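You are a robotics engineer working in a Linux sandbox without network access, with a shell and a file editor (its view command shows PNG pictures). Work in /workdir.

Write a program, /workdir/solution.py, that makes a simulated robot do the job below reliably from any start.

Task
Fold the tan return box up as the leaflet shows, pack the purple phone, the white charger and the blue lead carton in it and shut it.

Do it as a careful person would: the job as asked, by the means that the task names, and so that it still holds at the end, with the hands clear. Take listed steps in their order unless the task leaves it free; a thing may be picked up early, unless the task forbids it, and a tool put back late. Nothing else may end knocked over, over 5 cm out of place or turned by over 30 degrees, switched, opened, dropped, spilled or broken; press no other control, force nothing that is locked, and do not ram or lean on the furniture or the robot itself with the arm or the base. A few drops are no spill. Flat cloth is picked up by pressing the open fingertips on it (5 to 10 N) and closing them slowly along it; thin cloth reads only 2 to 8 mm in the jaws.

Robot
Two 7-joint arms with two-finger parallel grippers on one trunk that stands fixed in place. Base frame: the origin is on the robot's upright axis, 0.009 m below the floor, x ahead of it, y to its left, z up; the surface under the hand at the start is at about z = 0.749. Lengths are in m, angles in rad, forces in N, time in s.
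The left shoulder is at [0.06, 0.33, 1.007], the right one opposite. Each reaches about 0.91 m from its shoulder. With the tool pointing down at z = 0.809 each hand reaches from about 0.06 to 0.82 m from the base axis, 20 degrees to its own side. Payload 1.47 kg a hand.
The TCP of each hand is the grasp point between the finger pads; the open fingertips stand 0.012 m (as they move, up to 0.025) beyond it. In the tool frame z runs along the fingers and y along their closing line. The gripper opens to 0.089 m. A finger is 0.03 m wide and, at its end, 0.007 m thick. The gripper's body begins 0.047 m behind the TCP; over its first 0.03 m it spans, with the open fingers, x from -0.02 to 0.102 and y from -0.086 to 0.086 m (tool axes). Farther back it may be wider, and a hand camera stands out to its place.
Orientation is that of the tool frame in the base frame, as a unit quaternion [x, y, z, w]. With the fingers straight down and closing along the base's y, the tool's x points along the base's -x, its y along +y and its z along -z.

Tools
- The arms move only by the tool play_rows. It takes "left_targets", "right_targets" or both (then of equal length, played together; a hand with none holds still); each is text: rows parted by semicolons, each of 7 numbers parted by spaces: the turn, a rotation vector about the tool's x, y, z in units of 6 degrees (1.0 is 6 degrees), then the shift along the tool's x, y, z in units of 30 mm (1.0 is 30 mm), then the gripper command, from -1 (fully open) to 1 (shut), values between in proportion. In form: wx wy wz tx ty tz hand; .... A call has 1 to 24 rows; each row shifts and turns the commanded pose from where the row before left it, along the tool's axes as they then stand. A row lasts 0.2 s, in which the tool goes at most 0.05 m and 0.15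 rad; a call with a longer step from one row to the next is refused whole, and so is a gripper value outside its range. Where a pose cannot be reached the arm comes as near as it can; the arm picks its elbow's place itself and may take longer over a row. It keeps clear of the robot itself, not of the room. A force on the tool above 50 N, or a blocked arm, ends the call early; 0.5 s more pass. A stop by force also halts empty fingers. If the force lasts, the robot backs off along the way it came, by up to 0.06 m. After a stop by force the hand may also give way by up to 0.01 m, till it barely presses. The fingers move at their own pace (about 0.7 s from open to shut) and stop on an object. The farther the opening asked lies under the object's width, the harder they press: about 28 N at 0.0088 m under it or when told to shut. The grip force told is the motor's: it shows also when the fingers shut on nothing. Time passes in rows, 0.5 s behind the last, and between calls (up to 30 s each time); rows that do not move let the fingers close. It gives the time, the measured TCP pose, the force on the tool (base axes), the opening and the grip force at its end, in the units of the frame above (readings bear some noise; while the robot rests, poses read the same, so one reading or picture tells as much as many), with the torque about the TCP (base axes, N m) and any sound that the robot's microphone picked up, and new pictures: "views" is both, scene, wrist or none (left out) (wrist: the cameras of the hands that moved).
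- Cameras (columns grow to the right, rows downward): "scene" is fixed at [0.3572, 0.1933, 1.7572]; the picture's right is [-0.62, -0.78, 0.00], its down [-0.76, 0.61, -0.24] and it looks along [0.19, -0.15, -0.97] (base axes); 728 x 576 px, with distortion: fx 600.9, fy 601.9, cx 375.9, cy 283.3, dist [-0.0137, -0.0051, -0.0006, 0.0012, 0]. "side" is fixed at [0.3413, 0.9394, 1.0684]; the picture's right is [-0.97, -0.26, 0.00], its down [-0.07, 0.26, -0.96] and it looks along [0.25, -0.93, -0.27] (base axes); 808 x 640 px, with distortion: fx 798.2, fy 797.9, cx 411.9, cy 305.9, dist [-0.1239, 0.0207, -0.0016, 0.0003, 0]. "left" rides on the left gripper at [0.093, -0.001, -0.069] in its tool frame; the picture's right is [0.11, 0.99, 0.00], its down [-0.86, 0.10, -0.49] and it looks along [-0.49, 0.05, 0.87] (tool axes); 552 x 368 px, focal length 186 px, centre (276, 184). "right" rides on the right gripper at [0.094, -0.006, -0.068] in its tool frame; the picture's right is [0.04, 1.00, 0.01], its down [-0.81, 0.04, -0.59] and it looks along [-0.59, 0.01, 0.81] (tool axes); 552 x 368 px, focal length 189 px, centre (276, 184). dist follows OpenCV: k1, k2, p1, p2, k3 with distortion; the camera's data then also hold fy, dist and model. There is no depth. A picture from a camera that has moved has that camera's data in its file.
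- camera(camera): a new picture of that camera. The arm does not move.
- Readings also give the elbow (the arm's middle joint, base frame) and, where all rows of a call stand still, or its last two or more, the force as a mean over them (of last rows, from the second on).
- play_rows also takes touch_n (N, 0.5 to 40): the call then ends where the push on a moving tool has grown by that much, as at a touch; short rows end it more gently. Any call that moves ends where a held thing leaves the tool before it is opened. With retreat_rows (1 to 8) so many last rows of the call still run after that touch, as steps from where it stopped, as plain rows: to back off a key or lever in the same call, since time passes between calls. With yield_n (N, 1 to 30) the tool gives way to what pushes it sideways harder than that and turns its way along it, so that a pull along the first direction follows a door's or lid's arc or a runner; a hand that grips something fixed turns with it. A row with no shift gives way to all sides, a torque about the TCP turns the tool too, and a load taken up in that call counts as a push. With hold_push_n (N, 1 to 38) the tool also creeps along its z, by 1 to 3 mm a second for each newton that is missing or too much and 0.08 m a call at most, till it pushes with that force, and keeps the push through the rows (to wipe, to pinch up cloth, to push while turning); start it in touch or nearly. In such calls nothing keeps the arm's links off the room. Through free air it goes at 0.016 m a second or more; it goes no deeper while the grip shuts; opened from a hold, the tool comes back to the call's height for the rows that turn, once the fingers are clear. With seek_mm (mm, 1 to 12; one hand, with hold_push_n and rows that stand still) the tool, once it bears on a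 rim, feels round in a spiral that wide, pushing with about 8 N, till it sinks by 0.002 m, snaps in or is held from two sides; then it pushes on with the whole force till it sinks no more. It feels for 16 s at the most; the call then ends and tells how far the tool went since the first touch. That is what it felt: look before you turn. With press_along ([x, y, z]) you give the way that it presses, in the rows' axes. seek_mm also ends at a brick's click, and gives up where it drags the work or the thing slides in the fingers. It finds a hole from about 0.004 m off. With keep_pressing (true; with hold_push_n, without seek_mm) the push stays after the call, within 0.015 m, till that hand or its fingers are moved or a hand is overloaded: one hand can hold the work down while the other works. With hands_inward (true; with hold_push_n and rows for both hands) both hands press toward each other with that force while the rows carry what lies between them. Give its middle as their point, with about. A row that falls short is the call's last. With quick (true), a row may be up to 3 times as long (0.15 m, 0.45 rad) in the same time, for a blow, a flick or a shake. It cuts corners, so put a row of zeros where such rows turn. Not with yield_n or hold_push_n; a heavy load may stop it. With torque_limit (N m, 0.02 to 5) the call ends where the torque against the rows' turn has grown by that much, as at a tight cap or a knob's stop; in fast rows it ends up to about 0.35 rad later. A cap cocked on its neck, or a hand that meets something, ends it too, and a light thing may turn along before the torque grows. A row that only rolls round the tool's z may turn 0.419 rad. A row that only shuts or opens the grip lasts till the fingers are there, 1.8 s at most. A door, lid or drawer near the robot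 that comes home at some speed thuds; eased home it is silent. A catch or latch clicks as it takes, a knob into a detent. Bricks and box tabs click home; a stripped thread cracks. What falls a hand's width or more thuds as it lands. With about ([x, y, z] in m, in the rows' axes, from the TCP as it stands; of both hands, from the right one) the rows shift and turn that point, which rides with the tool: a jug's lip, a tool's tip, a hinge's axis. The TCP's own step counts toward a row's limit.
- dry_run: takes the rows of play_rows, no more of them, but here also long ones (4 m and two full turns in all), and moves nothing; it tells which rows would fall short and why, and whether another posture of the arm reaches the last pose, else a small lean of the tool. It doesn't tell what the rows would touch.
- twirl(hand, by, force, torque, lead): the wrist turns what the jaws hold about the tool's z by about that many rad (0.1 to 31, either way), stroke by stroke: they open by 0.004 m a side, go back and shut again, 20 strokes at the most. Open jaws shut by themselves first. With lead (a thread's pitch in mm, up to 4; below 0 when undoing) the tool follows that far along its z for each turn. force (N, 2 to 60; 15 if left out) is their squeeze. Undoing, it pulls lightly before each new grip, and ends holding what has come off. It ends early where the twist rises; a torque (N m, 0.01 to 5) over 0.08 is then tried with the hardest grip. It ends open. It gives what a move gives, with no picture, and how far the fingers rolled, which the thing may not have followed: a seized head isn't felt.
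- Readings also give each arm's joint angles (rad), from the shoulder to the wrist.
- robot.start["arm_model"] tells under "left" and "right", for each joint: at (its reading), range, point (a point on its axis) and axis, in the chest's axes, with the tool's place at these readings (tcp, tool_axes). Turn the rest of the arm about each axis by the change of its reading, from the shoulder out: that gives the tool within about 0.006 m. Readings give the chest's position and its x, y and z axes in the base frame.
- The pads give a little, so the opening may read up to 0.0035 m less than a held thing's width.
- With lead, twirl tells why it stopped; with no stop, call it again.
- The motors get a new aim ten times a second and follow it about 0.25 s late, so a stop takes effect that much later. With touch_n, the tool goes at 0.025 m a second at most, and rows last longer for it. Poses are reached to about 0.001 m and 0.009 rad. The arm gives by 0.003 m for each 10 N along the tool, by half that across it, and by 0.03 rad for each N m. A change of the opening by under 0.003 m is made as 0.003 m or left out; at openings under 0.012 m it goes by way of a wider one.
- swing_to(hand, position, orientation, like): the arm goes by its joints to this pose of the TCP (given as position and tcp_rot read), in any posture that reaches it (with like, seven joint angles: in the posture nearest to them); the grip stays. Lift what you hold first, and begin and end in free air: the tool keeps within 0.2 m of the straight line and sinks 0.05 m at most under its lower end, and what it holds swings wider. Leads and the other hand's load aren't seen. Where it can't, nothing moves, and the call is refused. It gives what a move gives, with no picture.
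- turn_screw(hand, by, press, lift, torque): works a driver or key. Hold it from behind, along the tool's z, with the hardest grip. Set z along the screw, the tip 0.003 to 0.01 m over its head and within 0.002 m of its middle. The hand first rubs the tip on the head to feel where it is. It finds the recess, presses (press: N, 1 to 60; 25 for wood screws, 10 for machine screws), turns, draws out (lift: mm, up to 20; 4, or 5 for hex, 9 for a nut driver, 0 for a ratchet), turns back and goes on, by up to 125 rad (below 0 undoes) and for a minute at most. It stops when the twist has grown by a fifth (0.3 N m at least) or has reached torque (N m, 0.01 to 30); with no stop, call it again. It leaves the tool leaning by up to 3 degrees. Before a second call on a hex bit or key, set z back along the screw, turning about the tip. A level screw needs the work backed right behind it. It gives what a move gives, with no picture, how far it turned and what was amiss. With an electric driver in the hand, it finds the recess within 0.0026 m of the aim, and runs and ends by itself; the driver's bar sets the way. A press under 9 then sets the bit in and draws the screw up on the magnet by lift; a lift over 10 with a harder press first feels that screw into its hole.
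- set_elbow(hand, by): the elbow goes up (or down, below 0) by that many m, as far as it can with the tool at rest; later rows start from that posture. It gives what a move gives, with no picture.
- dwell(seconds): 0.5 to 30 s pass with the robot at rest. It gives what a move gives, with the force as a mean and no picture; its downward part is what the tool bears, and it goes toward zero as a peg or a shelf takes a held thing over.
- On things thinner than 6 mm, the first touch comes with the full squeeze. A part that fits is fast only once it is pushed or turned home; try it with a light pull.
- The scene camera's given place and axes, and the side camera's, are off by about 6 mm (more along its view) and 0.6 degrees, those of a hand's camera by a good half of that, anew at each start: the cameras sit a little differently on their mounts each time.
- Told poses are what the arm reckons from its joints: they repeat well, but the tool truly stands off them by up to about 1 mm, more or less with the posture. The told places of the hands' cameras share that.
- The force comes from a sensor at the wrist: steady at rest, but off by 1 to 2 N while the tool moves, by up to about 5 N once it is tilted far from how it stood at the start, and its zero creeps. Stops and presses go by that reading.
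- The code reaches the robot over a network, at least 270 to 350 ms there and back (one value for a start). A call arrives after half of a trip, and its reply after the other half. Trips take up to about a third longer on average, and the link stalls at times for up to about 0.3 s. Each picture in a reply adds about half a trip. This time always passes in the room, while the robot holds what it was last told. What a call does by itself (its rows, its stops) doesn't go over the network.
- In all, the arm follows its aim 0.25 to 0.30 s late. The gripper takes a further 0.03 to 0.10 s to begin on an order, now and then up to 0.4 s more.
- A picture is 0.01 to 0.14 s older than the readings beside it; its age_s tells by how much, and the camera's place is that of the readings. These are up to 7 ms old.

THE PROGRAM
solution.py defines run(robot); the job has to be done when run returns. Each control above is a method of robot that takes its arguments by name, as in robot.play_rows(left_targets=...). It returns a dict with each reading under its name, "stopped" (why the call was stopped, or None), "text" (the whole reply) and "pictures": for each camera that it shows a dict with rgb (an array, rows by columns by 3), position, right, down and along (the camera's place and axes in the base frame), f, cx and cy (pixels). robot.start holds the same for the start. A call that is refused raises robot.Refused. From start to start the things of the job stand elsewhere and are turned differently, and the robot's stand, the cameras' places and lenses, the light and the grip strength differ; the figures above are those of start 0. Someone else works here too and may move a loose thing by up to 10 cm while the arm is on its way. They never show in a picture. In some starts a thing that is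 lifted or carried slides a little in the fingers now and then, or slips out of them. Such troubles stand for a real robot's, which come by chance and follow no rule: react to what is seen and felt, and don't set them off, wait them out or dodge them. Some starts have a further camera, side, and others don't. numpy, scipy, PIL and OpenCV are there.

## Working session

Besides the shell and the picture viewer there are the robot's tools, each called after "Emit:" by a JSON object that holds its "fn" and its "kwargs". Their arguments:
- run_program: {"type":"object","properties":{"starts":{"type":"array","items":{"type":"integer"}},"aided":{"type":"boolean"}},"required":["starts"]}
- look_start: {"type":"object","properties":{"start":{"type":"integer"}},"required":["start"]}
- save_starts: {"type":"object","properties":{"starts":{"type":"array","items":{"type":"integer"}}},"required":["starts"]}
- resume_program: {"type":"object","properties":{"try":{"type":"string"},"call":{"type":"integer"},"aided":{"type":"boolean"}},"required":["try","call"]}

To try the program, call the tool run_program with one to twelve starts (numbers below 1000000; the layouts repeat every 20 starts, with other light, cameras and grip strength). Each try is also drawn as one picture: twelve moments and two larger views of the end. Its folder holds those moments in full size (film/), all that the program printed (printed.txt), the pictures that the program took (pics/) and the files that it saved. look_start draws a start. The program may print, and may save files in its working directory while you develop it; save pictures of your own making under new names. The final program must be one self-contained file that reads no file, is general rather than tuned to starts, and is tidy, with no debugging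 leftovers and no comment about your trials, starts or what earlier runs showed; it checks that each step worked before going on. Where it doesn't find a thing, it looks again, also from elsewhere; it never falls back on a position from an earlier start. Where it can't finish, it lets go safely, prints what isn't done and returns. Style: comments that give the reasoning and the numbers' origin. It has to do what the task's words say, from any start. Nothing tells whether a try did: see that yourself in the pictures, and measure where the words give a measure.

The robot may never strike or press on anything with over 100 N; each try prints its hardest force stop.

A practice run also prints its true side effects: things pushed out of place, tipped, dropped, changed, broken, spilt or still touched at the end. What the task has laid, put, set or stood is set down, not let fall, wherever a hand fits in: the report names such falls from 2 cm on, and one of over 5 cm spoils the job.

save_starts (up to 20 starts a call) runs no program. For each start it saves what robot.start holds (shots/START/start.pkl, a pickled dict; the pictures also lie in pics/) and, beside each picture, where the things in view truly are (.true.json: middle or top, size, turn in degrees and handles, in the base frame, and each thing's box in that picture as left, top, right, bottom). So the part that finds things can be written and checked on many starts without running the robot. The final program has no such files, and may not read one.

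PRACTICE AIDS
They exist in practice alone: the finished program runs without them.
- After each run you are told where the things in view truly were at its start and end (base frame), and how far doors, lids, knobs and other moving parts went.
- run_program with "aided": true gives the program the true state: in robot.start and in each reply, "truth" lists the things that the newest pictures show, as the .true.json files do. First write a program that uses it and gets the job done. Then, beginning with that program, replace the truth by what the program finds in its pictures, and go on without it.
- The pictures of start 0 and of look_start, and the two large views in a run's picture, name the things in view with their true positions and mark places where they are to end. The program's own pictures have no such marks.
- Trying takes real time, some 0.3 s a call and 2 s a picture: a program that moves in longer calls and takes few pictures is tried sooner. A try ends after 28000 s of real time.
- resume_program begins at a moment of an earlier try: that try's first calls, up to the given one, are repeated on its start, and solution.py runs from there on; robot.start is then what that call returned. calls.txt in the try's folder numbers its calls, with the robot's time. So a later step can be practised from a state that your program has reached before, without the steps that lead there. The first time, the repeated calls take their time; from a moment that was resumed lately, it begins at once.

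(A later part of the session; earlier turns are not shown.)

```bash
cd /workdir && cat src/3_things.py src/4_arms.py
```

```text
# ---------------------------------------------------------------- seeing the three things

# Usual length, width and thickness; each thing may be some percent larger or smaller as a whole.
SIZES = {'phone': (124, 58, 8.5), 'charger': (44, 36.5, 22), 'carton': (82, 46.5, 18)}
EDGE_RADII = {'phone': 4, 'charger': 4, 'carton': 1}
COMPASS = np.array([heading(angle)[:2] for angle in range(0, 360, 10)]).T


class Thing:
    """A block whose measure number `up` is the one nearest to upright.  Its axes
    run along its length, width and height as it lies."""

    def __init__(self, name, up, middle, axes, scale=1.):
        self.name, self.up, self.middle, self.axes, self.scale = name, up, middle, axes, scale
        self.size = self.length, self.width, self.height = scale * np.r_[np.delete(SIZES[name], up), SIZES[name][up]]

    def corners(self, inset=0):
        return self.middle + vec(*itertools.product((-1, 1), repeat=3)) * (self.size / 2 - inset) @ self.axes.T

    def prism(self):
        return Prism(rectangle(self.length, self.width)[:, :2], self.height, self.axes,
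                     self.middle - self.height / 2 * self.axes[:, 2])

    def misfit(self, view, extents):
        """How far its image reaches beyond a patch's extents in the directions of the compass."""
        radius = EDGE_RADII[self.name]
        corners = self.corners(radius)
        rounding = radius * view.focus[0] / np.maximum((corners - view.eye) @ view.axes[:, 2], 1)
        excess = view.project(corners) @ COMPASS + rounding[:, None] - extents
        whole, top = excess.max(0), excess[1::2].max(0) - .5
        # The charger's shaded sides and the phone's mirroring screen may be lost against the ground.
        return whole if self.name == 'carton' else np.where(abs(top) + .7 < abs(whole), top, whole)


def filled(view, pixels):
    mask = np.zeros(view.grey.shape, np.uint8)
    return cv2.fillConvexPoly(mask, cv2.convexHull(np.clip(pixels, -9999, 9999).round().astype(np.int32)), 1)


def morph(mask, operation, size):
    return cv2.morphologyEx(mask.astype(np.uint8), operation, cv2.getStructuringElement(cv2.MORPH_ELLIPSE, (size, size)))


def thing_mask(view, name, grounds):
    """The pixels that may be the thing; `grounds` holds the corners of the board and of the box."""
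    board, box = [morph(filled(view, view.project(ground)), cv2.MORPH_ERODE, 7) for ground in grounds]
    if name == 'phone':
        # Its back is purple and its screen black, save for glare, which shows as grey in the tan box.
        purple = (view.yellow < -.33) & (view.warm > .08) & (view.rgb[..., 2] > .14 * view.white)
        screen = (view.grey < (.15 - .02 * view.red) * view.white) | (box & (view.yellow < .08))
        mask = purple | morph(screen, cv2.MORPH_OPEN, 7)
    elif name == 'carton':
        mask = (view.warm + view.yellow < -.25) & (view.warm < -.03) & (view.rgb[..., 2] > .14 * view.white)
    else:
        # White shows by its colour only before the board and the box.
        # On the plain table, which is as white, it shows by its rims, which are lighter than its shadow.
        white = (abs(view.warm - .03) < .1) & (abs(view.yellow) < .09) & (view.lit > 0)
        inner = morph(white, cv2.MORPH_ERODE, 5).astype(np.float32)
        around = cv2.GaussianBlur(view.grey * inner, (0, 0), 3) / (cv2.GaussianBlur(inner, (0, 0), 3) + 1e-6)
        rims = morph(inner * cv2.GaussianBlur(view.grey, (0, 0), .5) > 1.035 * around, cv2.MORPH_CLOSE, 3)
        _, labels, stats, _ = cv2.connectedComponentsWithStats(rims)
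        rims &= stats[labels, 4] > 20
        mask = morph((board | box) & white, cv2.MORPH_OPEN, 5) | rims
        mask = morph(morph(mask, cv2.MORPH_CLOSE, 21), cv2.MORPH_OPEN, 7)
    return cv2.medianBlur(mask.astype(np.uint8), 3)


def patch_extents(view, mask, thing):
    """The extents of the largest patch round the line of sight to a thing, or None."""
    pixels = np.c_[columns, rows]
    labels = cv2.connectedComponents(cv2.dilate(mask, None))[1][rows, columns]
    near = norm(np.cross(view.rays(pixels), thing.middle - view.eye)) < thing.size.max() / 2
    if near.sum() < 30:
        return None
    return (pixels[labels == np.bincount(labels[near]).argmax()] @ COMPASS).max(0) + 1.3


def fit_thing(views, masks, name, spot):
    """The block near a spot that best explains the patches, or None where none does.

    Glare and things in front take bites out of a patch, so extents that
    disagree count for little.  A level block is preferred to a tilted one.
    """
    guesses = [Thing(name, up, spot, turn(yaw * Z)) for yaw in (0, 45, 90, 135) for up in range(3)
               if SIZES[name][up] < 60]
    seen = [(view, patch_extents(view, mask, guesses[0])) for view, mask in zip(views, masks)]
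    seen = [pair for pair in seen if pair[1] is not None]
    if len(seen) < 2:
        return None

    def changed(change, guess, tilted):
        axes = turn(change[3:6] * (tilted, tilted, 1)) @ guess.axes
        return Thing(name, guess.up, spot + change[:3], axes, 1 + change[6] / 100)

    def errors(change, *model):
        return np.concatenate([changed(change, *model).misfit(*pair) for pair in seen] + [change[6:] / 4])

    fits = []
    for model in itertools.product(guesses, (False, True)):
        fit = least_squares(errors, np.zeros(7), loss='soft_l1', max_nfev=15, args=model)
        fit = least_squares(errors, fit.x, loss='cauchy', max_nfev=15, args=model)
        thing = changed(fit.x, *model)
        if abs(thing.scale - 1) < .17 and thing.axes[2, 2] > cos(50):
            fits.append((fit.cost * (1.6 if model[1] else 1), np.mean(abs(fit.fun) < 2) - .1 * model[1], thing))
    _, agreement, thing = min(fits, key=lambda fit: fit[0], default=(0, 0, None))
    return thing if agreement > .57 else None


def find_thing(views, name, grounds, points):
    """Seek a thing at those of the points where the views agree on its colour."""
    masks = [thing_mask(view, name, grounds) for view in views]
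    votes = sum(np.sqrt(cv2.blur(sample(mask, view.project(points)), (9, 9)).clip(0)) for view, mask in zip(views, masks))
    for _ in range(4):
        spot = points[np.unravel_index(votes.argmax(), votes.shape)]
        thing = fit_thing(views, masks, name, spot)
        if thing and abs(thing.corners()[:, 2].min() - spot[2]) < 28:
            return thing
        votes[norm(points - spot) < 50] = 0
    return None


# ---------------------------------------------------------------- the arms

PAD = 6.5           # a fingertip's thickness
HALF_FINGER = 15    # half a finger's width
LOST_WAY = 3.5      # how far a sideways push goes before it bears: the joints stick and the pads give
OPEN = 88.8         # the widest opening
ARM = 649           # from shoulder to wrist, stretched
SHOULDERS = {LEFT: vec(60, 330, 1007), RIGHT: vec(60, -330, 1007)}


def beyond(gap):
    """How far the fingertips stand beyond the TCP; they swing on 55 mm links."""
    return np.sqrt(55 ** 2 - (gap / 2 - 9.2) ** 2) - 29.4


def lowest_corner(axes):
    """The point of the shut fingertips that meets the table first."""
    return vec(HALF_FINGER, 5, 0) * np.sign(-axes[2].round(3))


def underside(width, gap):
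    """Points round the parts of the hand that lead when it comes down with that gap and
    closes to that width: pads, their backings, the links, the body, the drive.  They lie
    2 outside the parts, in tool axes from the middle between the fingertips."""
    parts = [(-17, 17, width / 2, gap / 2 + PAD + 2, 0), (-17, 17, width / 2, gap / 2 + 15, -13),
             (-27, 27, 0, gap / 2 + 27, -45), (-30, 104, 0, gap / 2 + 44, -72), (-62, 0, 0, 45, -110)]
    half = np.concatenate([perimeter(vec((a, c, z), (b, c, z), (b, d, z), (a, d, z)), 14) for a, b, c, d, z in parts])
    return np.r_[half, half * (1, -1, 1)]


class Way:
    """A waypoint: the tool's point `at` (tool axes, from the middle between the
    fingertips) lies at `point` and pushes with the force `push`.  The fingers
    stand `gap` apart and are told to close `squeeze` more.  The hand comes by
    at most `step` a row."""

    def __init__(self, point, axes, gap=0, at=(0, 0, 0), step=40, push=(0, 0, 0), squeeze=0):
        self.point, self.axes, self.step, self.push = vec(*point), axes, step, vec(*push)
        self.at, self.opening = vec(*at) + beyond(gap) * Z, gap - squeeze


class Arms:
    """Plays waypoints that are given in `frame`."""

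    def __init__(self, robot):
        self.robot, self.reading, self.frame = robot, robot.start, Frame()
        self.model = robot.start['arm_model']
        # Rows go on from the commanded pose, which no reading tells, so it is kept here.
        self.aim = {hand: self.pose(hand) for hand in HANDS}
        self.opening = {hand: self.gap(hand) for hand in HANDS}
        self.height_error = dict.fromkeys(HANDS, 0.)
        self.clicks = 0

    def pose(self, hand):
        return (1000 * vec(*self.reading[hand + '_position']),
                Rotation.from_quat(self.reading[hand + '_tcp_rot']).as_matrix())

    def gap(self, hand):
        return 1000 * self.reading[hand + '_finger_gap']

    def grip_force(self, hand):
        return self.reading[hand + '_gripper_force']

    def force(self, hand):
        return vec(*self.reading[hand + '_wrist_force']) @ self.frame.axes

    def tip(self, hand, at=(0, 0, 0)):
        position, axes = self.pose(hand)
        return self.frame.from_base(position + axes @ (at + beyond(self.gap(hand)) * Z)) - self.height_error[hand] * Z

    def body(self, hand):
        """The hand behind its fingers, with its camera and the wrist."""
        position, axes = self.pose(hand)
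        return Prism(rectangle(180, 100)[:, :2] + (25, 0), 290, axes, position - 320 * axes[:, 2])

    def here(self, hand, shift=(0, 0, 0), opening=None, step=40, relaxed=False):
        """A waypoint off the commanded pose or, relaxed, off the measured one."""
        position, axes = self.pose(hand) if relaxed else self.aim[hand]
        opening = self.opening[hand] if opening is None else opening
        point = self.frame.from_base(position) - self.height_error[hand] * Z + shift
        return Way(point, self.frame.axes.T @ axes, opening, -beyond(opening) * Z, step)

    def give(self, hand, axes, at, force):
        """How far the tool shifts and turns under a force at its point `at`.

        The stiffnesses (N m/rad of joints, trunk and tool, N/m along and across
        the tool) come from presses on a table.  The shift is kept to 25 mm, as
        an arm that lags its aim by more counts as blocked.
        """
        model, spin, shift, joints = self.model[hand], np.eye(3), np.zeros(3), []
        for axis, point, angle in zip(model['axis'], model['point'],
                                      np.subtract(self.reading[hand + '_joint angles'], model['at'])):
            axis, point = spin @ axis, spin @ point + shift
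            step = turn(np.degrees(angle) * axis)
            spin, shift = step @ spin, step @ (shift - point) + point
            joints.append((axis, point))
        tcp = spin @ model['tcp'] + shift
        jacobian = np.array([np.r_[np.cross(axis, tcp - point), axis]
                             for axis, point in joints + [(axis, -Z) for axis in (X, Y, Z)]])
        load = np.r_[force, np.cross(axes @ at / 1000, force)]
        along = axes[:, 2] * (axes[:, 2] @ force)
        bend = (jacobian @ load / vec(1540, 1210, 915, 645, 430, 720, 230, 10700, 10700, 4870)) @ jacobian
        bend += np.r_[along / 3990 + (force - along) / 11090, load[3:] / 31.3]
        bend *= .025 / max(norm(bend[:3]), .025)
        return 1000 * bend[:3], np.degrees(bend[3:])

    def command(self, hand, way, lean=0):
        """The TCP's pose to command for a waypoint, with the wrist leant so much more toward the shoulder."""
        point = self.frame.to_base(way.point) + self.height_error[hand] * Z
        axes = turn(lean * heading(azimuth(SHOULDERS[hand] - point) + 90)) @ self.frame.axes @ way.axes
        shift, twist = self.give(hand, axes, way.at, self.frame.axes @ way.push)
        return point - axes @ way.at + shift, turn(twist) @ axes

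    def slack(self, hand, way, lean=0):
        """The reach that is left.  The wrist sits 247 behind the TCP and 76 to the side."""
        position, axes = self.command(hand, way, lean)
        arm = position - 247 * axes[:, 2] - SHOULDERS[hand]
        along = arm @ axes[:, 2]
        return ARM - np.hypot(along, norm(arm - along * axes[:, 2]) - 76)

    def target(self, hand, way):
        """A straight arm may snap through at the elbow, so the wrist leans till 10 of reach are left."""
        lean = next((lean for lean in np.arange(0, 25, .5) if self.slack(hand, way, lean) > 10), 25)
        return self.command(hand, way, lean)

    def leaning(self, hand, camera, point):
        """Tool axes for work near a point, leant toward the shoulder as far as reach asks."""
        home = azimuth(self.frame.from_base(SHOULDERS[hand]) - point)
        for lean in range(0, 41, 4):
            if self.slack(hand, Way(point, tool(camera, lean, home))) > 25:
                break
        return tool(camera, lean, home)

    @staticmethod
    def split(hand, axes):
        """The camera's azimuth, in the range that the last joint allows, and the lean."""
        lean = np.degrees(np.arccos(min(-axes[2, 2], 1))) * heading(azimuth(-axes[:, 2]) + 90)
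        middle = 330 if hand == LEFT else 30
        return middle + wrap(azimuth(turn(-lean) @ axes[:, 0]) - middle), lean

    def steps(self, hand, start, goal, opening, at=np.zeros(3), step=30, least=1):
        """Poses from start to goal, within a row's limits of 50 mm and 8.6 degrees."""
        (camera_a, lean_a), (camera_b, lean_b) = self.split(hand, start[1]), self.split(hand, goal[1])
        a, b = start[0] + start[1] @ at, goal[0] + goal[1] @ at
        count = max(least, int(np.ceil(max(norm(b - a) / step, abs(camera_b - camera_a) / 7.6,
                                           norm(lean_b - lean_a) / 7.5) - 1e-6)))
        while True:
            poses = []
            for k in np.arange(1, count + 1) / count:
                axes = turn(lean_a + k * (lean_b - lean_a)) @ tool(camera_a + k * (camera_b - camera_a))
                poses.append((a + k * (b - a) - axes @ at, axes, opening))
            if all(norm(q[0] - p[0]) < 48 and norm(turn_vector(p[1].T @ q[1])) < 8.4
                   for p, q in zip([start] + poses, poses)):
                return poses
            count += 1

    def move(self, hand, *ways, **options):
        return self.move_both({hand: ways}, **options)

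    def move_both(self, ways, in_step=False, **options):
        """Go through each hand's waypoints, if asked in step; True if a touch ended the move."""
        paths = {hand: [self.aim[hand]] for hand in ways}
        for stage in itertools.zip_longest(*ways.values()):
            legs = {hand: (paths[hand][-1], self.target(hand, way), way.opening, way.at, way.step)
                    for hand, way in zip(ways, stage) if way}
            least = max(len(self.steps(hand, *leg)) for hand, leg in legs.items()) if in_step else 1
            for hand, leg in legs.items():
                paths[hand] += self.steps(hand, *leg, least)
        return self.play({hand: path[1:] for hand, path in paths.items()}, **options)

    def rows(self, hand, path):
        rows = []
        for position, axes, opening in path:
            last_position, last_axes = self.aim[hand]
            numbers = (*turn_vector(last_axes.T @ axes) / 6, *(position - last_position) @ last_axes / 30,
                       np.clip(1 - 2 * opening / OPEN, -1, 1))
            rows.append(' '.join(f'{n:.5f}' for n in numbers))
            self.aim[hand], self.opening[hand] = (position, axes), opening
        return ';'.join(rows)

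    def play(self, paths, carrying=False, **options):
        while count := max(map(len, paths.values())):
            paths = {hand: path + path[-1:] * (count - len(path)) for hand, path in paths.items()}
            self.call('play_rows', **{hand + '_targets': self.rows(hand, path[:24]) for hand, path in paths.items()},
                      **options)
            stop, aimed = self.reading['stopped'], self.aim
            short = re.search(r'.*out of reach.*', self.reading['text'])
            if not stop and not short:
                paths = {hand: path[24:] for hand, path in paths.items()}
                continue
            # A stop makes the measured poses the commanded ones, and so ends any press.
            self.aim = {hand: self.pose(hand) if stop or hand in paths else aimed[hand] for hand in HANDS}
            if stop and 'touch_n' in options and 'as much as was asked' in stop:
                return True
            if short or carrying or 'left the tool' not in stop:
                raise Trouble(stop or short[0])
            # Card that slides off a spread finger reads like a lost load; go on from there.
            row = re.search(r'row (\d+)', stop)
            done = min(int(row[1]) if row else 24, count - 1)
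            paths = {hand: paths[hand][done:] if hand in paths else [(*aimed[hand], self.opening[hand])]
                     for hand in HANDS}
            paths = {hand: self.steps(hand, self.aim[hand], path[0], path[0][2]) + path[1:]
                     for hand, path in paths.items()}
        return False

    def call(self, control, **arguments):
        try:
            self.reading = getattr(self.robot, control)(**arguments)
        except self.robot.Refused as refusal:
            raise Trouble(f'{control} was refused: {refusal}') from refusal
        self.clicks += sum(line.count('click') for line in self.reading['text'].splitlines() if 'heard' in line)

    def wait(self, seconds):
        self.call('dwell', seconds=seconds)

    def set_grip(self, hand, opening):
        self.move(hand, self.here(hand, opening=opening))

    def settle(self, hand):
        """For a hand in free air: drop an error in the kept aim."""
        if norm(self.pose(hand)[0] - self.aim[hand][0]) > 1.8:
            self.aim[hand] = self.pose(hand)

    def swing(self, hand, way):
        """Go to a waypoint with the elbow up, clear of the wall and of the other arm."""
        position, axes = self.target(hand, way)
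        sign, out = (-1 if hand == LEFT else 1), azimuth(position - SHOULDERS[hand])
        roll = np.radians(wrap(out - self.split(hand, axes)[0]))
        self.call('swing_to', hand=hand, position=list(position / 1000),
                  orientation=list(Rotation.from_matrix(axes).as_quat()),
                  like=[sign * np.radians(out), .5, 0, 1.5, 0, 1.1, sign * roll])
        self.aim[hand] = position, axes
        self.settle(hand)
        if self.reading['stopped']:
            raise Trouble(self.reading['stopped'])
```

```bash
cd /workdir && sed -n 1,330p src/5_fold.py
```

```text
# ---------------------------------------------------------------- folding

# How the front's three creases stand by themselves after each stage.
FRONT = {stage: dict(zip(('front wall', 'wall top', 'inner wall'), angles)) for stage, angles in
         {'flat': (0, 0, 0), 'prised': (0, 13, 0), 'lifted': (20, 13, 0), 'raised': (50, 31, 0), 'rolled': (52, 57, 32),
          'locked': (89, 86, 94)}.items()}
# The slope to which the raised lid springs back, and how back wall and lid may stand.
SLOPE = 42.5
LID = [{'back wall': wall, 'lid': lid} for wall, lid in
       ((0, 0), (15, 0), (30, 0), (43, 0), (55, 0), (15, 25), (30, 25), (50, 25), (50, 50), (70, 70), (88, 92))]
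BEHIND_LID = Way((0, 260, 210), tool(0), 30)


class Crease:
    """Where a panel is worked: a point of its crease, and the panel's width from there."""

    def __init__(self, name, v, width):
        (u, _), self.out = PANELS[name][1:3]
        self.name, self.width = name, width
        self.pivot, self.outward = vec(u, v, CARD / 2), heading(self.out)

    def along(self, angle):
        return self.outward * cos(angle) + Z * sin(angle)

    def onward(self, angle):
        return Z * cos(angle) - self.outward * sin(angle)

    def point(self, angle, short=0):
        """On the face that is pushed, `short` of the free edge."""
        return self.pivot + (self.width - short) * self.along(angle) - CARD / 2 * self.onward(angle)


def front_point(wall, top, inner, out, off=0):
    """A point `out` along the inner wall, `off` its outer face, when the front's
    three creases are bent so; and the way that a push on that face goes."""
    def along(angle):
        return vec(0, -cos(angle), sin(angle))
    total = wall + top + inner
    onward = along(total + 90)
    return (vec(0, -74.1, CARD / 2) + 38.1 * along(wall) + 6.7 * along(wall + top) + out * along(total)
            - (CARD / 2 + off) * onward), onward


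def lid_point(wall, slope, out):
    """A point on the lid's outer face, with the back wall and the lid at these slopes."""
    return (vec(0, 74.1, CARD / 2) + 38 * vec(0, cos(wall), sin(wall)) + out * vec(0, cos(slope), sin(slope))
            + CARD / 2 * vec(0, sin(slope), -cos(slope)))


def on_flap(slope, bent=0, gap=0, off=(0, 0, 0), pull=0, step=25):
    """The waypoint astride the flap, with the lid at that slope and the flap bent so far.
    On the table there is no room beneath it, so the lower finger keeps close to it."""
    along = vec(0, cos(slope), sin(slope))
    return Way(vec(0, 74.1, CARD / 2) + 175.8 * along + off, tool(0, 90 - slope - bent, 90), gap,
               (0, min(CARD - gap, 0) / 2 * (slope == 0), 7), step, pull * along)


def clearance(frame, zones, board):
    """How far the board keeps off zones (half width, least v, greatest v) of a frame."""
    rim = frame.from_base(perimeter(board, 30))
    return min(np.max([abs(rim[:, 0]) - half, low - rim[:, 1], rim[:, 1] - high], 0).min()
               for half, low, high in zones)


class Folder:
    """Finds the box and folds it.  `arms.frame` is the box's frame as last seen."""

    def __init__(self, robot):
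        self.robot, self.arms = robot, Arms(robot)
        self.casts = {name: colour_cast(picture['rgb']) for name, picture in robot.start['pictures'].items()}
        self.mounts = {}
        self.angles = {}
        self.doubts = []
        self.holding = None
        self.place = self.packing_place = self.board = self.edge = None

    # ------------------------------------------------------------ looking

    def view(self, camera):
        return View(self.robot.camera(camera=camera)['pictures'][camera], self.casts[camera],
                    self.mounts.get(camera, np.zeros(6)), [self.arms.body(hand) for hand in HANDS if hand != camera])

    def doubt(self, *names, angles=range(0, 110, 10)):
        """Have the next looks measure these creases."""
        self.doubts = [[{name: angle} for angle in angles] for name in names]

    def look(self, reach=12):
        """Measure the box's place anew, and the creases that are in doubt."""
        frame, angles, loose = self.arms.frame, self.angles, ()
        if self.mounts:
            views = [self.view(hand) for hand in HANDS]
            for choices in self.doubts:
                angles = likeliest(views, frame, [choices[0] | angles] + [angles | choice for choice in choices])
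            # Flat panels fix the box's place, and the wall's top is too narrow to be measured.
            loose = {name for choices in self.doubts for name in choices[0] if abs(angles[name]) > 4} - {'wall top'}
            fit = fit_box(views, frame, angles, loose, reach)
        else:
            fit = fit_box([self.view(LEFT)], frame, angles, reach=reach, free_z=True)
        if fit is None:
            raise Trouble("the box isn't seen where it was")
        self.arms.frame = Frame(*fit[0].origin[:2], frame.origin[2], fit[0].yaw)
        self.angles = angles | {name: fit[1][name] for name in loose}

    def check(self, least, *names):
        for name in names:
            if self.angles[name] < least:
                raise Trouble(f'the {name} stands at only {self.angles[name]:.0f} degrees')

    def relocate(self):
        """Look at the box, and seek it with all cameras if it has gone from its last place."""
        try:
            self.look()
        except Trouble:
            views = [self.view(camera) for camera in (*HANDS, 'scene')]
            self.arms.frame = search_box(views, self.arms.frame, self.angles, 150)
            self.look(reach=20)

    def over(self, hand, point, camera, gap=0):
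        return Way(point, self.arms.leaning(hand, camera, point), gap)

    def aside(self, hand):
        """A waypoint on the hand's own side from which its camera sees the box."""
        return self.over(hand, vec(-20, 270 if hand == LEFT else -190, 170), 0, 30)

    def hover(self, hand, u, v, camera, gap=0, height=100):
        self.arms.move(hand, self.over(hand, vec(u, v, height), camera, gap))
        self.arms.settle(hand)

    # ------------------------------------------------------------ placing the blank

    def survey(self):
        """Find the blank, the table's edge and the board, if need be from several places."""
        arms = self.arms
        arms.move_both({hand: [arms.here(hand, max(1000 - arms.pose(hand)[0][2], 0) * Z)] for hand in HANDS})
        rough = search_box([self.view(camera) for camera in (*HANDS, 'scene')], Frame(570, 50, 745), {}, 350)
        arms.frame = Frame(*np.clip(rough.origin, (450, -150, 0), (600, 220, 999)))
        # The hands turn their cameras round by the inner side, so they part first.
        arms.move(LEFT, arms.here(LEFT, (0, 220 - arms.tip(LEFT)[1], 0)))
        arms.swing(RIGHT, Way((0, -220, 240), tool(0), OPEN))
        arms.swing(LEFT, Way((0, 120, 240), tool(0), OPEN))
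        views = []
        for ahead, apart in ((0, 0), (70, 60), (-70, 120)):
            for hand, v, camera in ((LEFT, 120 + apart, 0), (RIGHT, -220 - apart, 0), (RIGHT, -220 - apart, 80)):
                self.hover(hand, ahead, v, camera, OPEN, 240)
                views.append(self.view(hand))
            fit = fit_box(views[-3:-2], search_box(views[-3:], rough, {}, 200), {}, reach=20, free_z=True)
            if fit:
                self.edge, self.board = find_table_edge(views, fit[0]), find_board(views, fit[0])
                if self.edge and self.board is not None:
                    arms.frame = fit[0]
                    return self.choose_place()
        raise Trouble("the flat box, the table's edge or the board wasn't found")

    def choose_place(self):
        arms, box, edge = self.arms, self.arms.frame, self.edge
        # Both hands reach all creases when the box lies square to the table, some
        # 470 ahead.  Its bottom stays on the table, the hands stay within the
        # stretch that the blank has left free, and its front keeps off the board.
        # Where that puts it far ahead, it goes to the left for the left hand's sake.
        free = edge.from_base(box.to_base(plane(vec(-119, 119), vec(-119, 240))))[..., 0].max()
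        for y in np.arange(min(40, box.origin[1] + 180), 330, 5):
            rim = edge.moved(v=(y - edge.to_base(130 * X)[1]) / cos(edge.yaw))
            self.place = rim.moved(np.clip(470 - rim.origin[0], 100, max(135, free - 185)))
            farthest = Way(box.from_base(self.place.to_base(137 * X)), tool(0, 10, edge.yaw - box.yaw), 0, 22 * X)
            if (clearance(self.place, [(150, -170, 300), (45, -222, 0)], self.board) > 0
                    and (arms.slack(LEFT, farthest) > 22 or y > 160)):
                break
        # Later it comes nearer the right hand, as far as leaves the left wrist
        # 185 from its shoulder at the near wing; the elbow folds no further.
        for v in np.arange(-np.clip(self.place.origin[1] - 10, 0, 90), 140, 10):
            self.packing_place = self.place.moved(v=v)
            nearest = box.from_base(self.packing_place.to_base((-128, 230, 145)))
            if arms.slack(LEFT, Way(nearest, tool(0, 90 - SLOPE, 90 + edge.yaw - box.yaw))) < ARM - 185:
                break

    def feel(self, hand, v):
        """Set the fingertips on the flat card and give the height at which they bear."""
        arms = self.arms

        def way(z, step, force=0):
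            return Way((0, v, z), tool(0), 44, step=step, push=-force * Z)

        arms.move(hand, way(70, 40), way(20, 20))
        free = arms.force(hand)[2]
        if not arms.move(hand, way(-20, 3), touch_n=4):
            raise Trouble("the fingers didn't meet the card")
        arms.move(hand, way(arms.tip(hand)[2], 40, 8))
        if arms.force(hand)[2] - free < 3:
            raise Trouble("the fingers don't bear on the card")
        height = arms.tip(hand)[2]
        arms.move(hand, way(height + 3, 4), way(70, 40))
        return height

    def slide(self):
        """Slide the box to its place under both hands' shut fingertips.  The farther
        apart they press, the better they turn it against the table's friction."""
        arms, bent = self.arms, {name for name, angle in self.angles.items() if angle > 5}
        spots = {LEFT: (190 if 'flap' in bent else 264) * Y, RIGHT: (-30 if 'wall top' in bent else -135) * Y}
        self.let_go()
        for count in range(4):
            arms.move_both({hand: [self.over(hand, vec(0, v, 150), 0)] for hand, v in ((LEFT, 150), (RIGHT, -110))})
            for hand in HANDS:
                arms.settle(hand)
            self.relocate()
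            if norm((self.place.origin - arms.frame.origin)[:2]) < 10 and abs(wrap(self.place.yaw - arms.frame.yaw)) < 3:
                return
            if not count and not self.mounts:
                arms.frame = arms.frame.moved(z=self.feel(LEFT, 150) - CARD)
            path = self.slide_path(90 if 'inner wall' in bent else 158)
            arms.move_both({hand: [self.over(hand, spot + 80 * Z, 0)] for hand, spot in spots.items()})
            arms.move_both({hand: self.drag(hand, arms.frame.from_base([frame.to_base(spot) for frame in path]))
                            for hand, spot in spots.items()}, in_step=True)
            arms.frame = path[-1]
        raise Trouble("the box doesn't slide to its place")

    def slide_path(self, front):
        """The box's frames on the way, bowed away from the board as little as keeps off it."""
        frame = self.arms.frame
        zones = [(132, 38 - front, 240), (95, -front, 280)]
        goal, yaw = frame.from_base(self.place.origin) * (1, 1, 0), wrap(self.place.yaw - frame.yaw)
        away = -heading(azimuth(frame.from_base(self.board.mean(0))))

        def path(bow):
            return [frame.moved(*k * goal + bow * min(k, 1 - k, .1) * 10 * away, yaw * ramp(k, .1, .9))
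                    for k in np.linspace(0, 1, 11)]

        def room(bow):
            return min(clearance(place, zones, self.board) for place in path(bow)[1:])
        return path(max(range(0, 70, 10), key=lambda bow: min(room(bow), 15)))

    def drag(self, hand, points):
        """Waypoints that draw the card along the points: 12 N down, and 7 N ahead for the friction."""
        axes = min((self.arms.leaning(hand, 0, point) for point in points), key=lambda axes: -axes[2, 2])

        def way(point, up, step, push=(0, 0, 0)):
            return Way(point + (CARD + up) * Z, axes, 0, lowest_corner(axes), step, push)

        return [way(points[0], 6, 30), way(points[0], 0, 3), way(points[0], 0, 4, -12 * Z),
                *[way(b, 0, 18, 7 * heading(azimuth(b - a)) - 12 * Z) for a, b in zip(points, points[1:])],
                way(points[-1], 0, 18, -12 * Z), way(points[-1], 3, 4), way(points[-1], 80, 40)]

    def calibrate(self):
        """Feel the table with each hand and find how the hand cameras sit."""
        arms, views, heights = self.arms, {}, {}
        for hand, other, side in ((LEFT, RIGHT, 1), (RIGHT, LEFT, -1)):
            arms.move(other, Way((-20, 50 - 340 * side, 200), tool(0), 30))
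            views[hand] = []
            for camera, v, height in ((0, 210, 170), (-90, 40, 130), (0, -60, 130), (90, 40, 110)):
                self.hover(hand, 0, 30 + side * v, side * camera, OPEN, height)
                views[hand].append(self.view(hand))
            heights[hand] = self.feel(hand, 30 + side * 60)
        arms.frame = arms.frame.moved(z=heights[LEFT] - CARD)
        arms.height_error[RIGHT] += heights[RIGHT] - heights[LEFT]
        self.mounts, arms.frame = calibrate(views, arms.frame)

    # ------------------------------------------------------------ holding down

    def hold(self, hand, v, lean=35, z=CARD, camera=0, force=32, look=True):
        """Pin the card at v with shut fingers, the wrist leant out of the other hand's way."""
        arms, other = self.arms, RIGHT if hand == LEFT else LEFT
        if self.holding == (hand, v):
            return
        axes = tool(camera, lean, 90 if hand == LEFT else -90)

        def way(height, step=40, press=0):
            return Way((0, v, height), axes, 0, lowest_corner(axes), step, -press * Z)

        self.let_go()
        if look:
            arms.move_both({other: [self.aside(other)], hand: [arms.here(hand)] * 2 + [way(85)]})
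            arms.settle(hand)
            self.look()
        free = arms.force(hand)[2]
        arms.move(hand, way(85), way(z + 5, 30), way(z, 3), way(z, 4, force))
        self.holding = hand, v
        felt = arms.force(hand)[2] - free
        if felt < force / 3:
            raise Trouble("the holding hand doesn't bear on the box")
        if abs(felt - force) > 3:
            lag = (arms.aim[hand][0] - arms.pose(hand)[0]) @ arms.frame.axes
            arms.move(hand, arms.here(hand, np.clip(force / felt - 1, -.3, max(25 / norm(lag) - 1, 0)) * lag))

    def let_go(self):
        if self.holding:
            arms, (hand, _), self.holding = self.arms, self.holding, None
            arms.move(hand, *[arms.here(hand, up * Z, step=step, relaxed=True) for up, step in ((0, 6), (6, 6), (85, 40))])

    # ------------------------------------------------------------ single creases

    def pinch(self, crease, camera):
        """Start a panel that lies flat on the table.

        One fingertip presses the card down inside the crease, the other stands on
        the table and closes on the cut edge.  Rocking the hand on the first lifts
        that edge by friction.  It goes in stages, so that the crease has time to
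        yield, and leaves the panel up by some 12 degrees.  A press much over 18 N
        would spread the fingers.
        """
        arms, out = self.arms, crease.outward
        side = np.sign(tool(camera)[:, 1] @ out)

        def way(angle, gap, off, press=0, squeeze=0, up=0, step=40):
            z = crease.width * sin(angle)
            edge = crease.point(angle) * (1, 1, 0) + (z + up) * Z + off * out
            axes = tool(camera, np.degrees(np.arcsin((CARD - z) / (gap + 5))) + .3 * (z == 0), crease.out)
            y = -gap / 2 - 5 if squeeze else 0
            return Way(edge + side * (y - gap / 2) * axes[:, 1], axes, gap, (0, side * y, 0), step,
                       -press * Z - squeeze / 2 * out, squeeze)

        arms.move(LEFT, way(0, 84, 4, up=60), way(0, 84, 4, up=6, step=30), way(0, 84, 4, step=3),
                  way(0, 84, 4, 10, step=3))
        arms.set_grip(LEFT, 68)
        gap = arms.gap(LEFT)
        off, inner = 4 - (84 - gap) / 2, crease.point(0, gap) + CARD * Z
        arms.move(LEFT, way(0, gap, off, 18, 6.3))
        for angle in (15, 20, 25, 29, 33):
            arms.move(LEFT, way(angle, norm(crease.point(angle) - inner), off, 18, 6.3))
        arms.move(LEFT, way(12, 80, 4), way(0, 84, 5, up=10))

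    def bend(self, crease, camera, to):
        """Bend a flat panel to `to`: pinch it up, then take its edge round with a finger's pad."""
        arms = self.arms
        side = np.sign(tool(camera)[:, 1] @ crease.outward)

        def pad(point, lean, step=10, push=(0, 0, 0)):
            return Way(point, tool(camera, lean, crease.out), 44, (0, 22 * side, 0), step, push)

        def bearing(angle, lean=0, inward=0, onward=0):
            """Up to the right angle the pad bears on the panel's edge, then its tip on the face."""
            point = crease.point(angle, 8 if angle > 90 else LOST_WAY * inward / 10)
```

```bash
cd /workdir && sed -n 331,645p src/5_fold.py
```

```text
            below = min(8, crease.width * sin(angle) - 1) * (angle <= 90)
            return pad(point + below * tool(camera, lean, crease.out)[:, 2], lean,
                       push=onward * crease.onward(angle) - inward * crease.along(angle))

        self.hover(LEFT, *crease.point(0, 36)[:2], camera, 80)
        self.look()
        self.pinch(crease, camera)
        arms.move(LEFT, pad(crease.point(0, -5) + 8 * Z, 8), pad(crease.point(0, -5) + Z, 8, 4))
        # While the panel is low, only friction lifts its edge, so the pad also pushes toward the crease.
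        stages = ((10, 8, 7, 0), (17, 8, 7, 3), (26, 10, 6, 4.5), (38, 10, 3, 4.5), (50, 8, 0, 4.5), (62, 6, 0, 4.5),
                  (80, 3, 0, 4.5), (95, 0, 0, 5), (108, 0, 0, 5), (120, 0, 0, 5))
        arms.move(LEFT, *[bearing(*stage) for stage in stages if stage[0] <= to])
        arms.wait(1)
        loaded = arms.force(LEFT)
        back = [bearing(angle) for angle in np.linspace(to - 10, .45 * to, 6)]
        arms.move(LEFT, *back, *[pad(back[-1].point + 3 * crease.outward + up * Z, 0, 20) for up in (0, 50)])
        if norm(loaded - arms.force(LEFT)) < 1.5:
            raise Trouble(f"the {crease.name} didn't come up")
        self.angles[crease.name] = .52 * to

    def overbend(self, hand, crease, camera, start, stages):
        """Push a raised panel on with shut fingers through (angle, force) stages, let
        the crease take its set, and ease it back to upright."""
        arms = self.arms
        axes = arms.leaning(hand, camera, crease.point(start) + 15 * crease.outward + 20 * Z)
        corner = (0, -PAD * np.sign(axes[:, 1] @ crease.outward), 0)

        def way(angle, force=0, off=0, up=0, step=10):
            point = crease.point(angle, 6) if angle > 90 else crease.point(angle) - 6 * Z
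            return Way(point + off * crease.outward + up * Z, axes, 0, corner, step, force * crease.onward(angle))

        arms.move(hand, *[way(start, off=8, up=40, step=40)] * 2, way(start, off=8, step=14), way(start), way(90, 3),
                  *[way(angle, force) for angle, force in stages])
        arms.wait(2)
        arms.move(hand, *[way(angle) for angle in np.arange(stages[-1][0] - 8, 90, -16)], way(86), way(86, off=6),
                  way(86, off=6, up=40, step=20))
        self.angles[crease.name] = 88
        # A side that is bent far over presses its ears backward on the flat walls.
        for name, (parent, *_) in PANELS.items():
            if parent == crease.name:
                self.angles.setdefault(name, -37)

    def ear(self, hand, side, end):
        """Sweep an ear of a standing side inward with shut fingers, far enough to stay at 90.

        They push low down and near the ear's end, or the side would give instead of the ear.
        """
        su, sv = SIDES[side], 1 if end == 'back' else -1
        axes = self.arms.leaning(hand, 0, vec(su * 150, sv * 112, 10))
        height = 17 + abs(axes[2, :2]) @ (HALF_FINGER, PAD)

        def way(angle, off=0, up=0, step=12):
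            along, outer = vec(-su * sin(angle), sv * cos(angle), 0), vec(su * cos(angle), sv * sin(angle), 0)
            # Before the right angle, the push passes from one corner of the fingers to the next.
            to_middle = vec(su * HALF_FINGER * (1 - 2 * ramp(angle, 45, 90)), sv * (4 + 8 * ramp(angle, 0, 40)), 0)
            return Way(vec(su * 94, sv * 70.8, height + up) + (39 - 2 * sv) * along + (CARD / 2 + off) * outer
                       + to_middle, axes, at=(0, 0, -10), step=step)

        self.arms.move(hand, way(0, 42, 55, 40), way(0, 42, step=20), way(0, step=15))
        self.arms.move(hand, *[way(angle) for angle in np.linspace(15, 155, 10)])
        self.arms.wait(2.5)
        self.arms.move(hand, way(125), way(95, 3), way(95, 3, 55, 20))
        self.angles.update({f'{side} {end} ear': 90, side + ' side': 79})

    # ------------------------------------------------------------ the leaflet's steps

    def stand(self, crease, first, stages, least):
        """Bend a panel so that it stays upright, from wherever an earlier attempt has left it."""
        self.doubt(crease.name)
        if self.angles.get(crease.name, 0) < 40:
            self.bend(crease, 90, first)
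        self.overbend(LEFT, crease, 90, min(self.angles[crease.name], 80), stages)
        self.hover(LEFT, 0, max(crease.pivot[1], 60), 90)
        self.look()
        self.check(least, crease.name)

    def fold_side(self, side):
        self.hold(RIGHT, -45)
        self.stand(Crease(side + ' side', 30, 38), 120, ((110, 5), (138, 8), (161, 15)), 82)

    def fold_ears(self, end):
        hand, names = (LEFT if end == 'back' else RIGHT), [f'{side} {end} ear' for side in SIDES]
        above = (0, 60, 90) if hand == LEFT else (0, -65, -90)
        self.doubt(*names, angles=(-38, 0, 30, 90))
        self.hold(*((RIGHT, -45) if hand == LEFT else (LEFT, 50)))
        for _ in range(3):
            self.hover(hand, *above)
            self.look()
            sides = [side for side, name in zip(SIDES, names) if self.angles[name] < 70]
            if not sides:
                return
            for side in sides:
                self.ear(hand, side, end)
        raise Trouble(f"the {end} ears don't stay folded")

    def right_sides(self):
        """Folding the ears pulls the sides outward a little; a short hold rights them."""
        self.doubt('right side', 'left side')
        self.hold(LEFT, 50)
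        for side in reversed(SIDES):
            self.overbend(RIGHT, Crease(side + ' side', -45, 38), -90, 75, ((93, 4),))
        self.hover(RIGHT, 0, -60, -90)
        self.look()
        self.check(79, 'right side', 'left side')

    def raise_front(self):
        """Hook the front's free edge, bring the wall up and crease it over the ears."""
        arms = self.arms

        def pad(point, step=10, push=(0, 0, 0)):
            return Way(point, tool(0, 4, -90), 44, (0, 22, 0), step, push)

        self.hover(RIGHT, 0, -135, 0, 44)
        self.look()
        hook = [pad((0, -161, 6), 30), pad((0, -161, 0), 3, -2 * Z), pad((0, -155, 0), 3, -2 * Z),
                *[pad((0, LOST_WAY - 155, 0), 3, (0, 8, -2))] * 4]
        # On the flat card only the pad's tip bears on the cut edge.  It holds by friction
        # as long as it pushes along the card, within some 30 degrees.  This bends
        # the wall's top, whose set then keeps the edge 10 off the table for a deep hold.
        ways = []
        for creases in ((1, 0, 0), (3, 2, 2), (5, 5, 5), (3, 11, 9), (0, 28, 11), (0, 38, 11), (0, 44, 11), (0, 50, 11)):
            point, onward = front_point(*creases, 36.3 - LOST_WAY)
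            ways.append(pad(point, push=3.5 * onward + 12 * np.cross(onward, X)))
        arms.move(RIGHT, *hook, *ways, *ways[-1:] * 12, pad(front_point(0, 40, 8, 36.3)[0]),
                  pad(front_point(0, 25, 3, 42)[0]), pad((0, -161, 15)))
        ways = hook + [pad(front_point(wall, 19, 6, 36.3)[0] + LOST_WAY * Y - 10 * Z, push=force * Y)
                       for wall, force in ((4, 7), (11, 6), (19, 6), (29, 5), (42, 3), (56, 1))]
        for *creases, force in ((70, 19, 6, 2.5), (82, 19, 6, 2.5), (91, 22, 9, 6), (91, 38, 10, 6), (91, 55, 10, 6)):
            point, onward = front_point(*creases, 24)
            ways.append(pad(point, push=force * onward))
        arms.move(RIGHT, *ways)
        arms.wait(2)
        loaded = arms.force(RIGHT)
        back = [front_point(*creases, 24, off)[0]
                for *creases, off in ((88, 45, 5, 0), (75, 38, 3, 0), (60, 33, 0, 0), (48, 28, 0, 4))]
        arms.move(RIGHT, *map(pad, back), pad(back[-1] + (0, -5, 30), 30))
        if norm(loaded - arms.force(RIGHT)) < 2:
            raise Trouble("the front wall didn't come up")
        self.angles.update(FRONT['raised'])

    def roll_front(self):
        """Roll the inner wall over the ears with shut fingers, till its tabs meet the bottom."""
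        arms = self.arms

        def way(wall, top, inner, out=30, force=0, lean=0, off=0, up=0, step=10):
            # Once the inner wall points downward, the fingertips' other edge bears on it.
            past = wall + top + inner > 180 + lean
            point, onward = front_point(wall, top, inner, out - 2 * PAD * past, off)
            return Way(point + up * Z, tool(0, lean, -90), 0, (0, PAD if past else -PAD, 0), step,
                       force * onward - 2 * past * Z)

        arms.move(RIGHT, *[way(48, 28, 0, off=10, up=22)] * 3, way(48, 28, 0, off=10), way(48, 28, 0),
                  way(65, 35, 4, force=2), way(80, 42, 6, force=3), way(91, 50, 8, force=5), way(91, 70, 10, 33, 6))
        arms.move(RIGHT, *[way(91, top, inner, out, 7.5, lean, step=4) for top, inner, out, lean in
                           ((92, 12, 37, 0), (97, 30, 38, 0), (97, 48, 39, 0), (96, 62, 39, -6))])
        arms.wait(2)
        arms.move(RIGHT, *[Way((0, v, z), tool(0), step=step) for v, z, step in
                           ((-40, 25, 20), (-36, 40, 10), (-45, 65, 10), (-80, 80, 12), (-110, 80, 15))])
        self.angles.update(FRONT['rolled'])

    def lock_front(self):
        """Straddle the rolled front, squeeze it together and press its tabs home."""
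        arms = self.arms

        def pad(point, lean, gap, step=10, push=(0, 0, 0), squeeze=0):
            return Way(point, tool(0, lean, -90), gap, (0, gap / 2, 0), step, push, squeeze)

        wall = Crease('front wall', -74.1, 38.1)
        # The outer pad stands the wall up; the leant hand keeps the other finger over the roll.
        arms.move(RIGHT, pad((0, -120, 70), 38, 0, 20), *[pad((0, -125, 60), 38, 60, 20)] * 2,
                  pad(wall.point(40, 4) - 4 * wall.onward(40), 38, 60, 15),
                  *[pad(wall.point(angle, 6), 38, 60, push=3 * wall.onward(angle)) for angle in (55, 72, 89)])
        arms.move(RIGHT, *[pad(wall.point(89, 6), 38, gap, push=4 * Y) for gap in (52, 44, 38, 34, 34)],
                  pad(wall.point(89, 6), 0, 34, push=(0, 4, -4)))
        arms.move(RIGHT, *[pad((0, -77, z), 0, 34, 3, -8 * Z) for z in (22, 4, 4)], pad((0, -76, 5), 0, 34))
        for gap, z in ((31, 5), (23, 5), (17, 5), (17, 17)):
            arms.move(RIGHT, *[pad((0, -75.5, z), 0, gap, squeeze=5)] * 2)
        # The pads slide down as they shut, which draws the tabs into their slots.
        arms.move(RIGHT, *[pad((0, -75.5, 7), 0, 10, 5, -16 * Z, 10)] * 4)
        squeezed = arms.gap(RIGHT)
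        arms.move(RIGHT, arms.here(RIGHT, relaxed=True, step=5))
        arms.set_grip(RIGHT, 24)
        arms.move(RIGHT, Way((0, -70, 58), tool(0), 24, step=20))
        if squeezed > 13:
            raise Trouble("the front wall doesn't close up")
        arms.move(RIGHT, *[Way((0, -68, 55), tool(0))] * 2, Way((0, -68, 43), tool(0), step=5))
        for force in (22, 35):
            if arms.clicks < 2:
                arms.move(RIGHT, *[Way((0, -68, 41), tool(0), step=4, push=-force * Z)] * 3)
        arms.move(RIGHT, Way((0, -68, 43), tool(0), step=4), Way((0, -68, 100), tool(0)))
        self.angles.update(FRONT['locked'])
        if arms.clicks < 2:
            raise Trouble("the front's two tabs didn't click home")

    def fold_front(self):
        self.doubts = [list(FRONT.values())]
        self.hold(LEFT, 50)
        if self.angles.get('front wall', 0) < 36:
            self.raise_front()
            self.look()
            self.check(36, 'front wall')
        if self.angles['wall top'] + self.angles['inner wall'] < 60:
            self.roll_front()
            self.look()
        self.lock_front()
        self.look()
        self.check(78, 'front wall')

    def bring_nearer(self):
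        """The front no longer lies on the table, so the lid may come nearer the right hand."""
        self.place = self.packing_place
        self.slide()

    def raise_back(self):
        """Stand the back wall up, with the flap bent just enough to serve as a handle.
        The hand pulls, so that the lid's own crease stays straight."""
        arms = self.arms
        self.doubts = [LID]
        if self.angles.get('back wall', 0) > 30:
            return
        self.hold(RIGHT, 146, lean=42)
        self.bend(Crease('flap', 249.9, 29.7), 0, 62)
        arms.move(LEFT, on_flap(0, 55, 44, (0, 34, 40)), on_flap(0, 55, 44, 34 * Y, step=12),
                  *[on_flap(0, 55, gap, step=6) for gap in (44, 32, 20, 10, 10)], on_flap(0, 55))
        self.take_card('flap')
        self.hold(RIGHT, -15, lean=24, look=False)
        arms.move(LEFT, *[on_flap(slope, .58 * (96 - slope), pull=4) for slope in (0, 20, 35, 50, 65, 80, 90, 96)])
        arms.wait(2)
        arms.move(LEFT, *[on_flap(slope) for slope in (85, 70, 55, SLOPE)])
        self.leave_card()
        self.angles.update({'back wall': SLOPE, 'lid': 0, 'flap': 5})
        self.look()
        self.check(30, 'back wall')

    def take_card(self, name):
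        self.arms.set_grip(LEFT, 0)
        if not .7 * CARD < self.arms.gap(LEFT) < 3 * CARD:
            raise Trouble(f'the fingers missed the {name}')

    def leave_card(self):
        arms = self.arms
        arms.set_grip(LEFT, 30)
        arms.move(LEFT, arms.here(LEFT, -70 * arms.here(LEFT).axes[:, 2], step=25), BEHIND_LID)

    def crease_wing(self, side):
        """Fold a wing in the air.  The lid gives to a single newton across its face, so the
        fingers first twist the wing round, then push it on sideways and squeeze it onto the lid."""
        arms, sign, name = self.arms, SIDES[side], side + ' wing'
        square = tool(0, 90 - SLOPE, 90)
        crease = vec(sign * 89.5, 74.1, CARD / 2) - 145 * square[:, 2]

        def astride(angle, gap=0, back=0, step=25):
            return Way(crease, square @ turn(sign * angle * Z), gap, (-sign * (11 + HALF_FINGER), 0, back), step)

        def push(angle, gap, force=0, off=0, back=0, step=8):
            """A corner of the upper finger on the wing, the lower finger behind the lid.
            It starts low, lest it ride over the wing's edge."""
            out = 17 + 6 * ramp(angle, 70, 110)
            corner = vec(sign * (out * cos(angle) + CARD / 2 * sin(angle) + off), out * sin(angle), 0)
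            return Way(crease + square @ corner, square, gap, (-sign * HALF_FINGER, gap / 2, back), step,
                       -sign * force * X)

        start = self.angles[name]
        arms.move(LEFT, BEHIND_LID, astride(start, 50, 70, 40), astride(start, 50))
        self.take_card(name)
        arms.move(LEFT, astride(122))
        arms.wait(1.5)
        arms.move(LEFT, astride(68))
        arms.set_grip(LEFT, 16)
        self.angles[name] = 67
        arms.move(LEFT, astride(68, 16, 68), push(70, 38, off=14, back=68, step=30), push(70, 38, off=14, step=25))
        arms.move(LEFT, push(70, 38, off=3), push(90, 38, 4), push(108, 38, 5))
        arms.move(LEFT, *[push(112, 28, 5)] * 2, push(132, 23, 5), push(150, 16, 5), push(164, 8, 4))
        arms.wait(4)
        arms.set_grip(LEFT, 16)
        arms.move(LEFT, push(140, 27), push(115, 38), push(90, 38), push(88, 38, off=12),
                  push(88, 38, off=12, back=68, step=25), BEHIND_LID)
        self.angles[name] = 95

    def crease_flap(self):
        """The flap is left springy: it presses on the front wall, and that holds the lid shut."""
        arms, start = self.arms, self.angles['flap']
        before = 60 * vec(0, cos(SLOPE + start), sin(SLOPE + start))
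        arms.move(LEFT, BEHIND_LID, on_flap(SLOPE, start, 50, before, step=40), on_flap(SLOPE, start, 50))
        self.take_card('flap')
        arms.move(LEFT, on_flap(SLOPE, 45), on_flap(42, 73), on_flap(32, 102))
        arms.wait(2)
        arms.move(LEFT, on_flap(40, 75), on_flap(48, 54))
        arms.wait(1.5)
        self.leave_card()
        self.angles.update({'back wall': SLOPE, 'flap': 53})

    def fold_on_lid(self, name, crease, least, u, camera):
        """Crease a panel of the raised lid till it stays bent.  Only a camera that faces
        the lid from nearly over the crease can tell the angle by the outline."""
        self.doubt(name)
        self.doubts.insert(0, LID)
        for _ in range(3):
            self.hover(LEFT, u, 110, camera, 30, 190)
            self.look()
            if self.angles[name] > least:
                self.doubts = [LID]
                return
            crease()
        raise Trouble(f"the {name} doesn't stay folded")

    def fold_wing(self, side):
        self.hold(RIGHT, 50)
        self.fold_on_lid(side + ' wing', partial(self.crease_wing, side), 84, 55 * SIDES[side], 90)

    def fold_flap(self):
        self.hold(RIGHT, -15, lean=24)
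        self.fold_on_lid('flap', self.crease_flap, 38, -20, 0)
```

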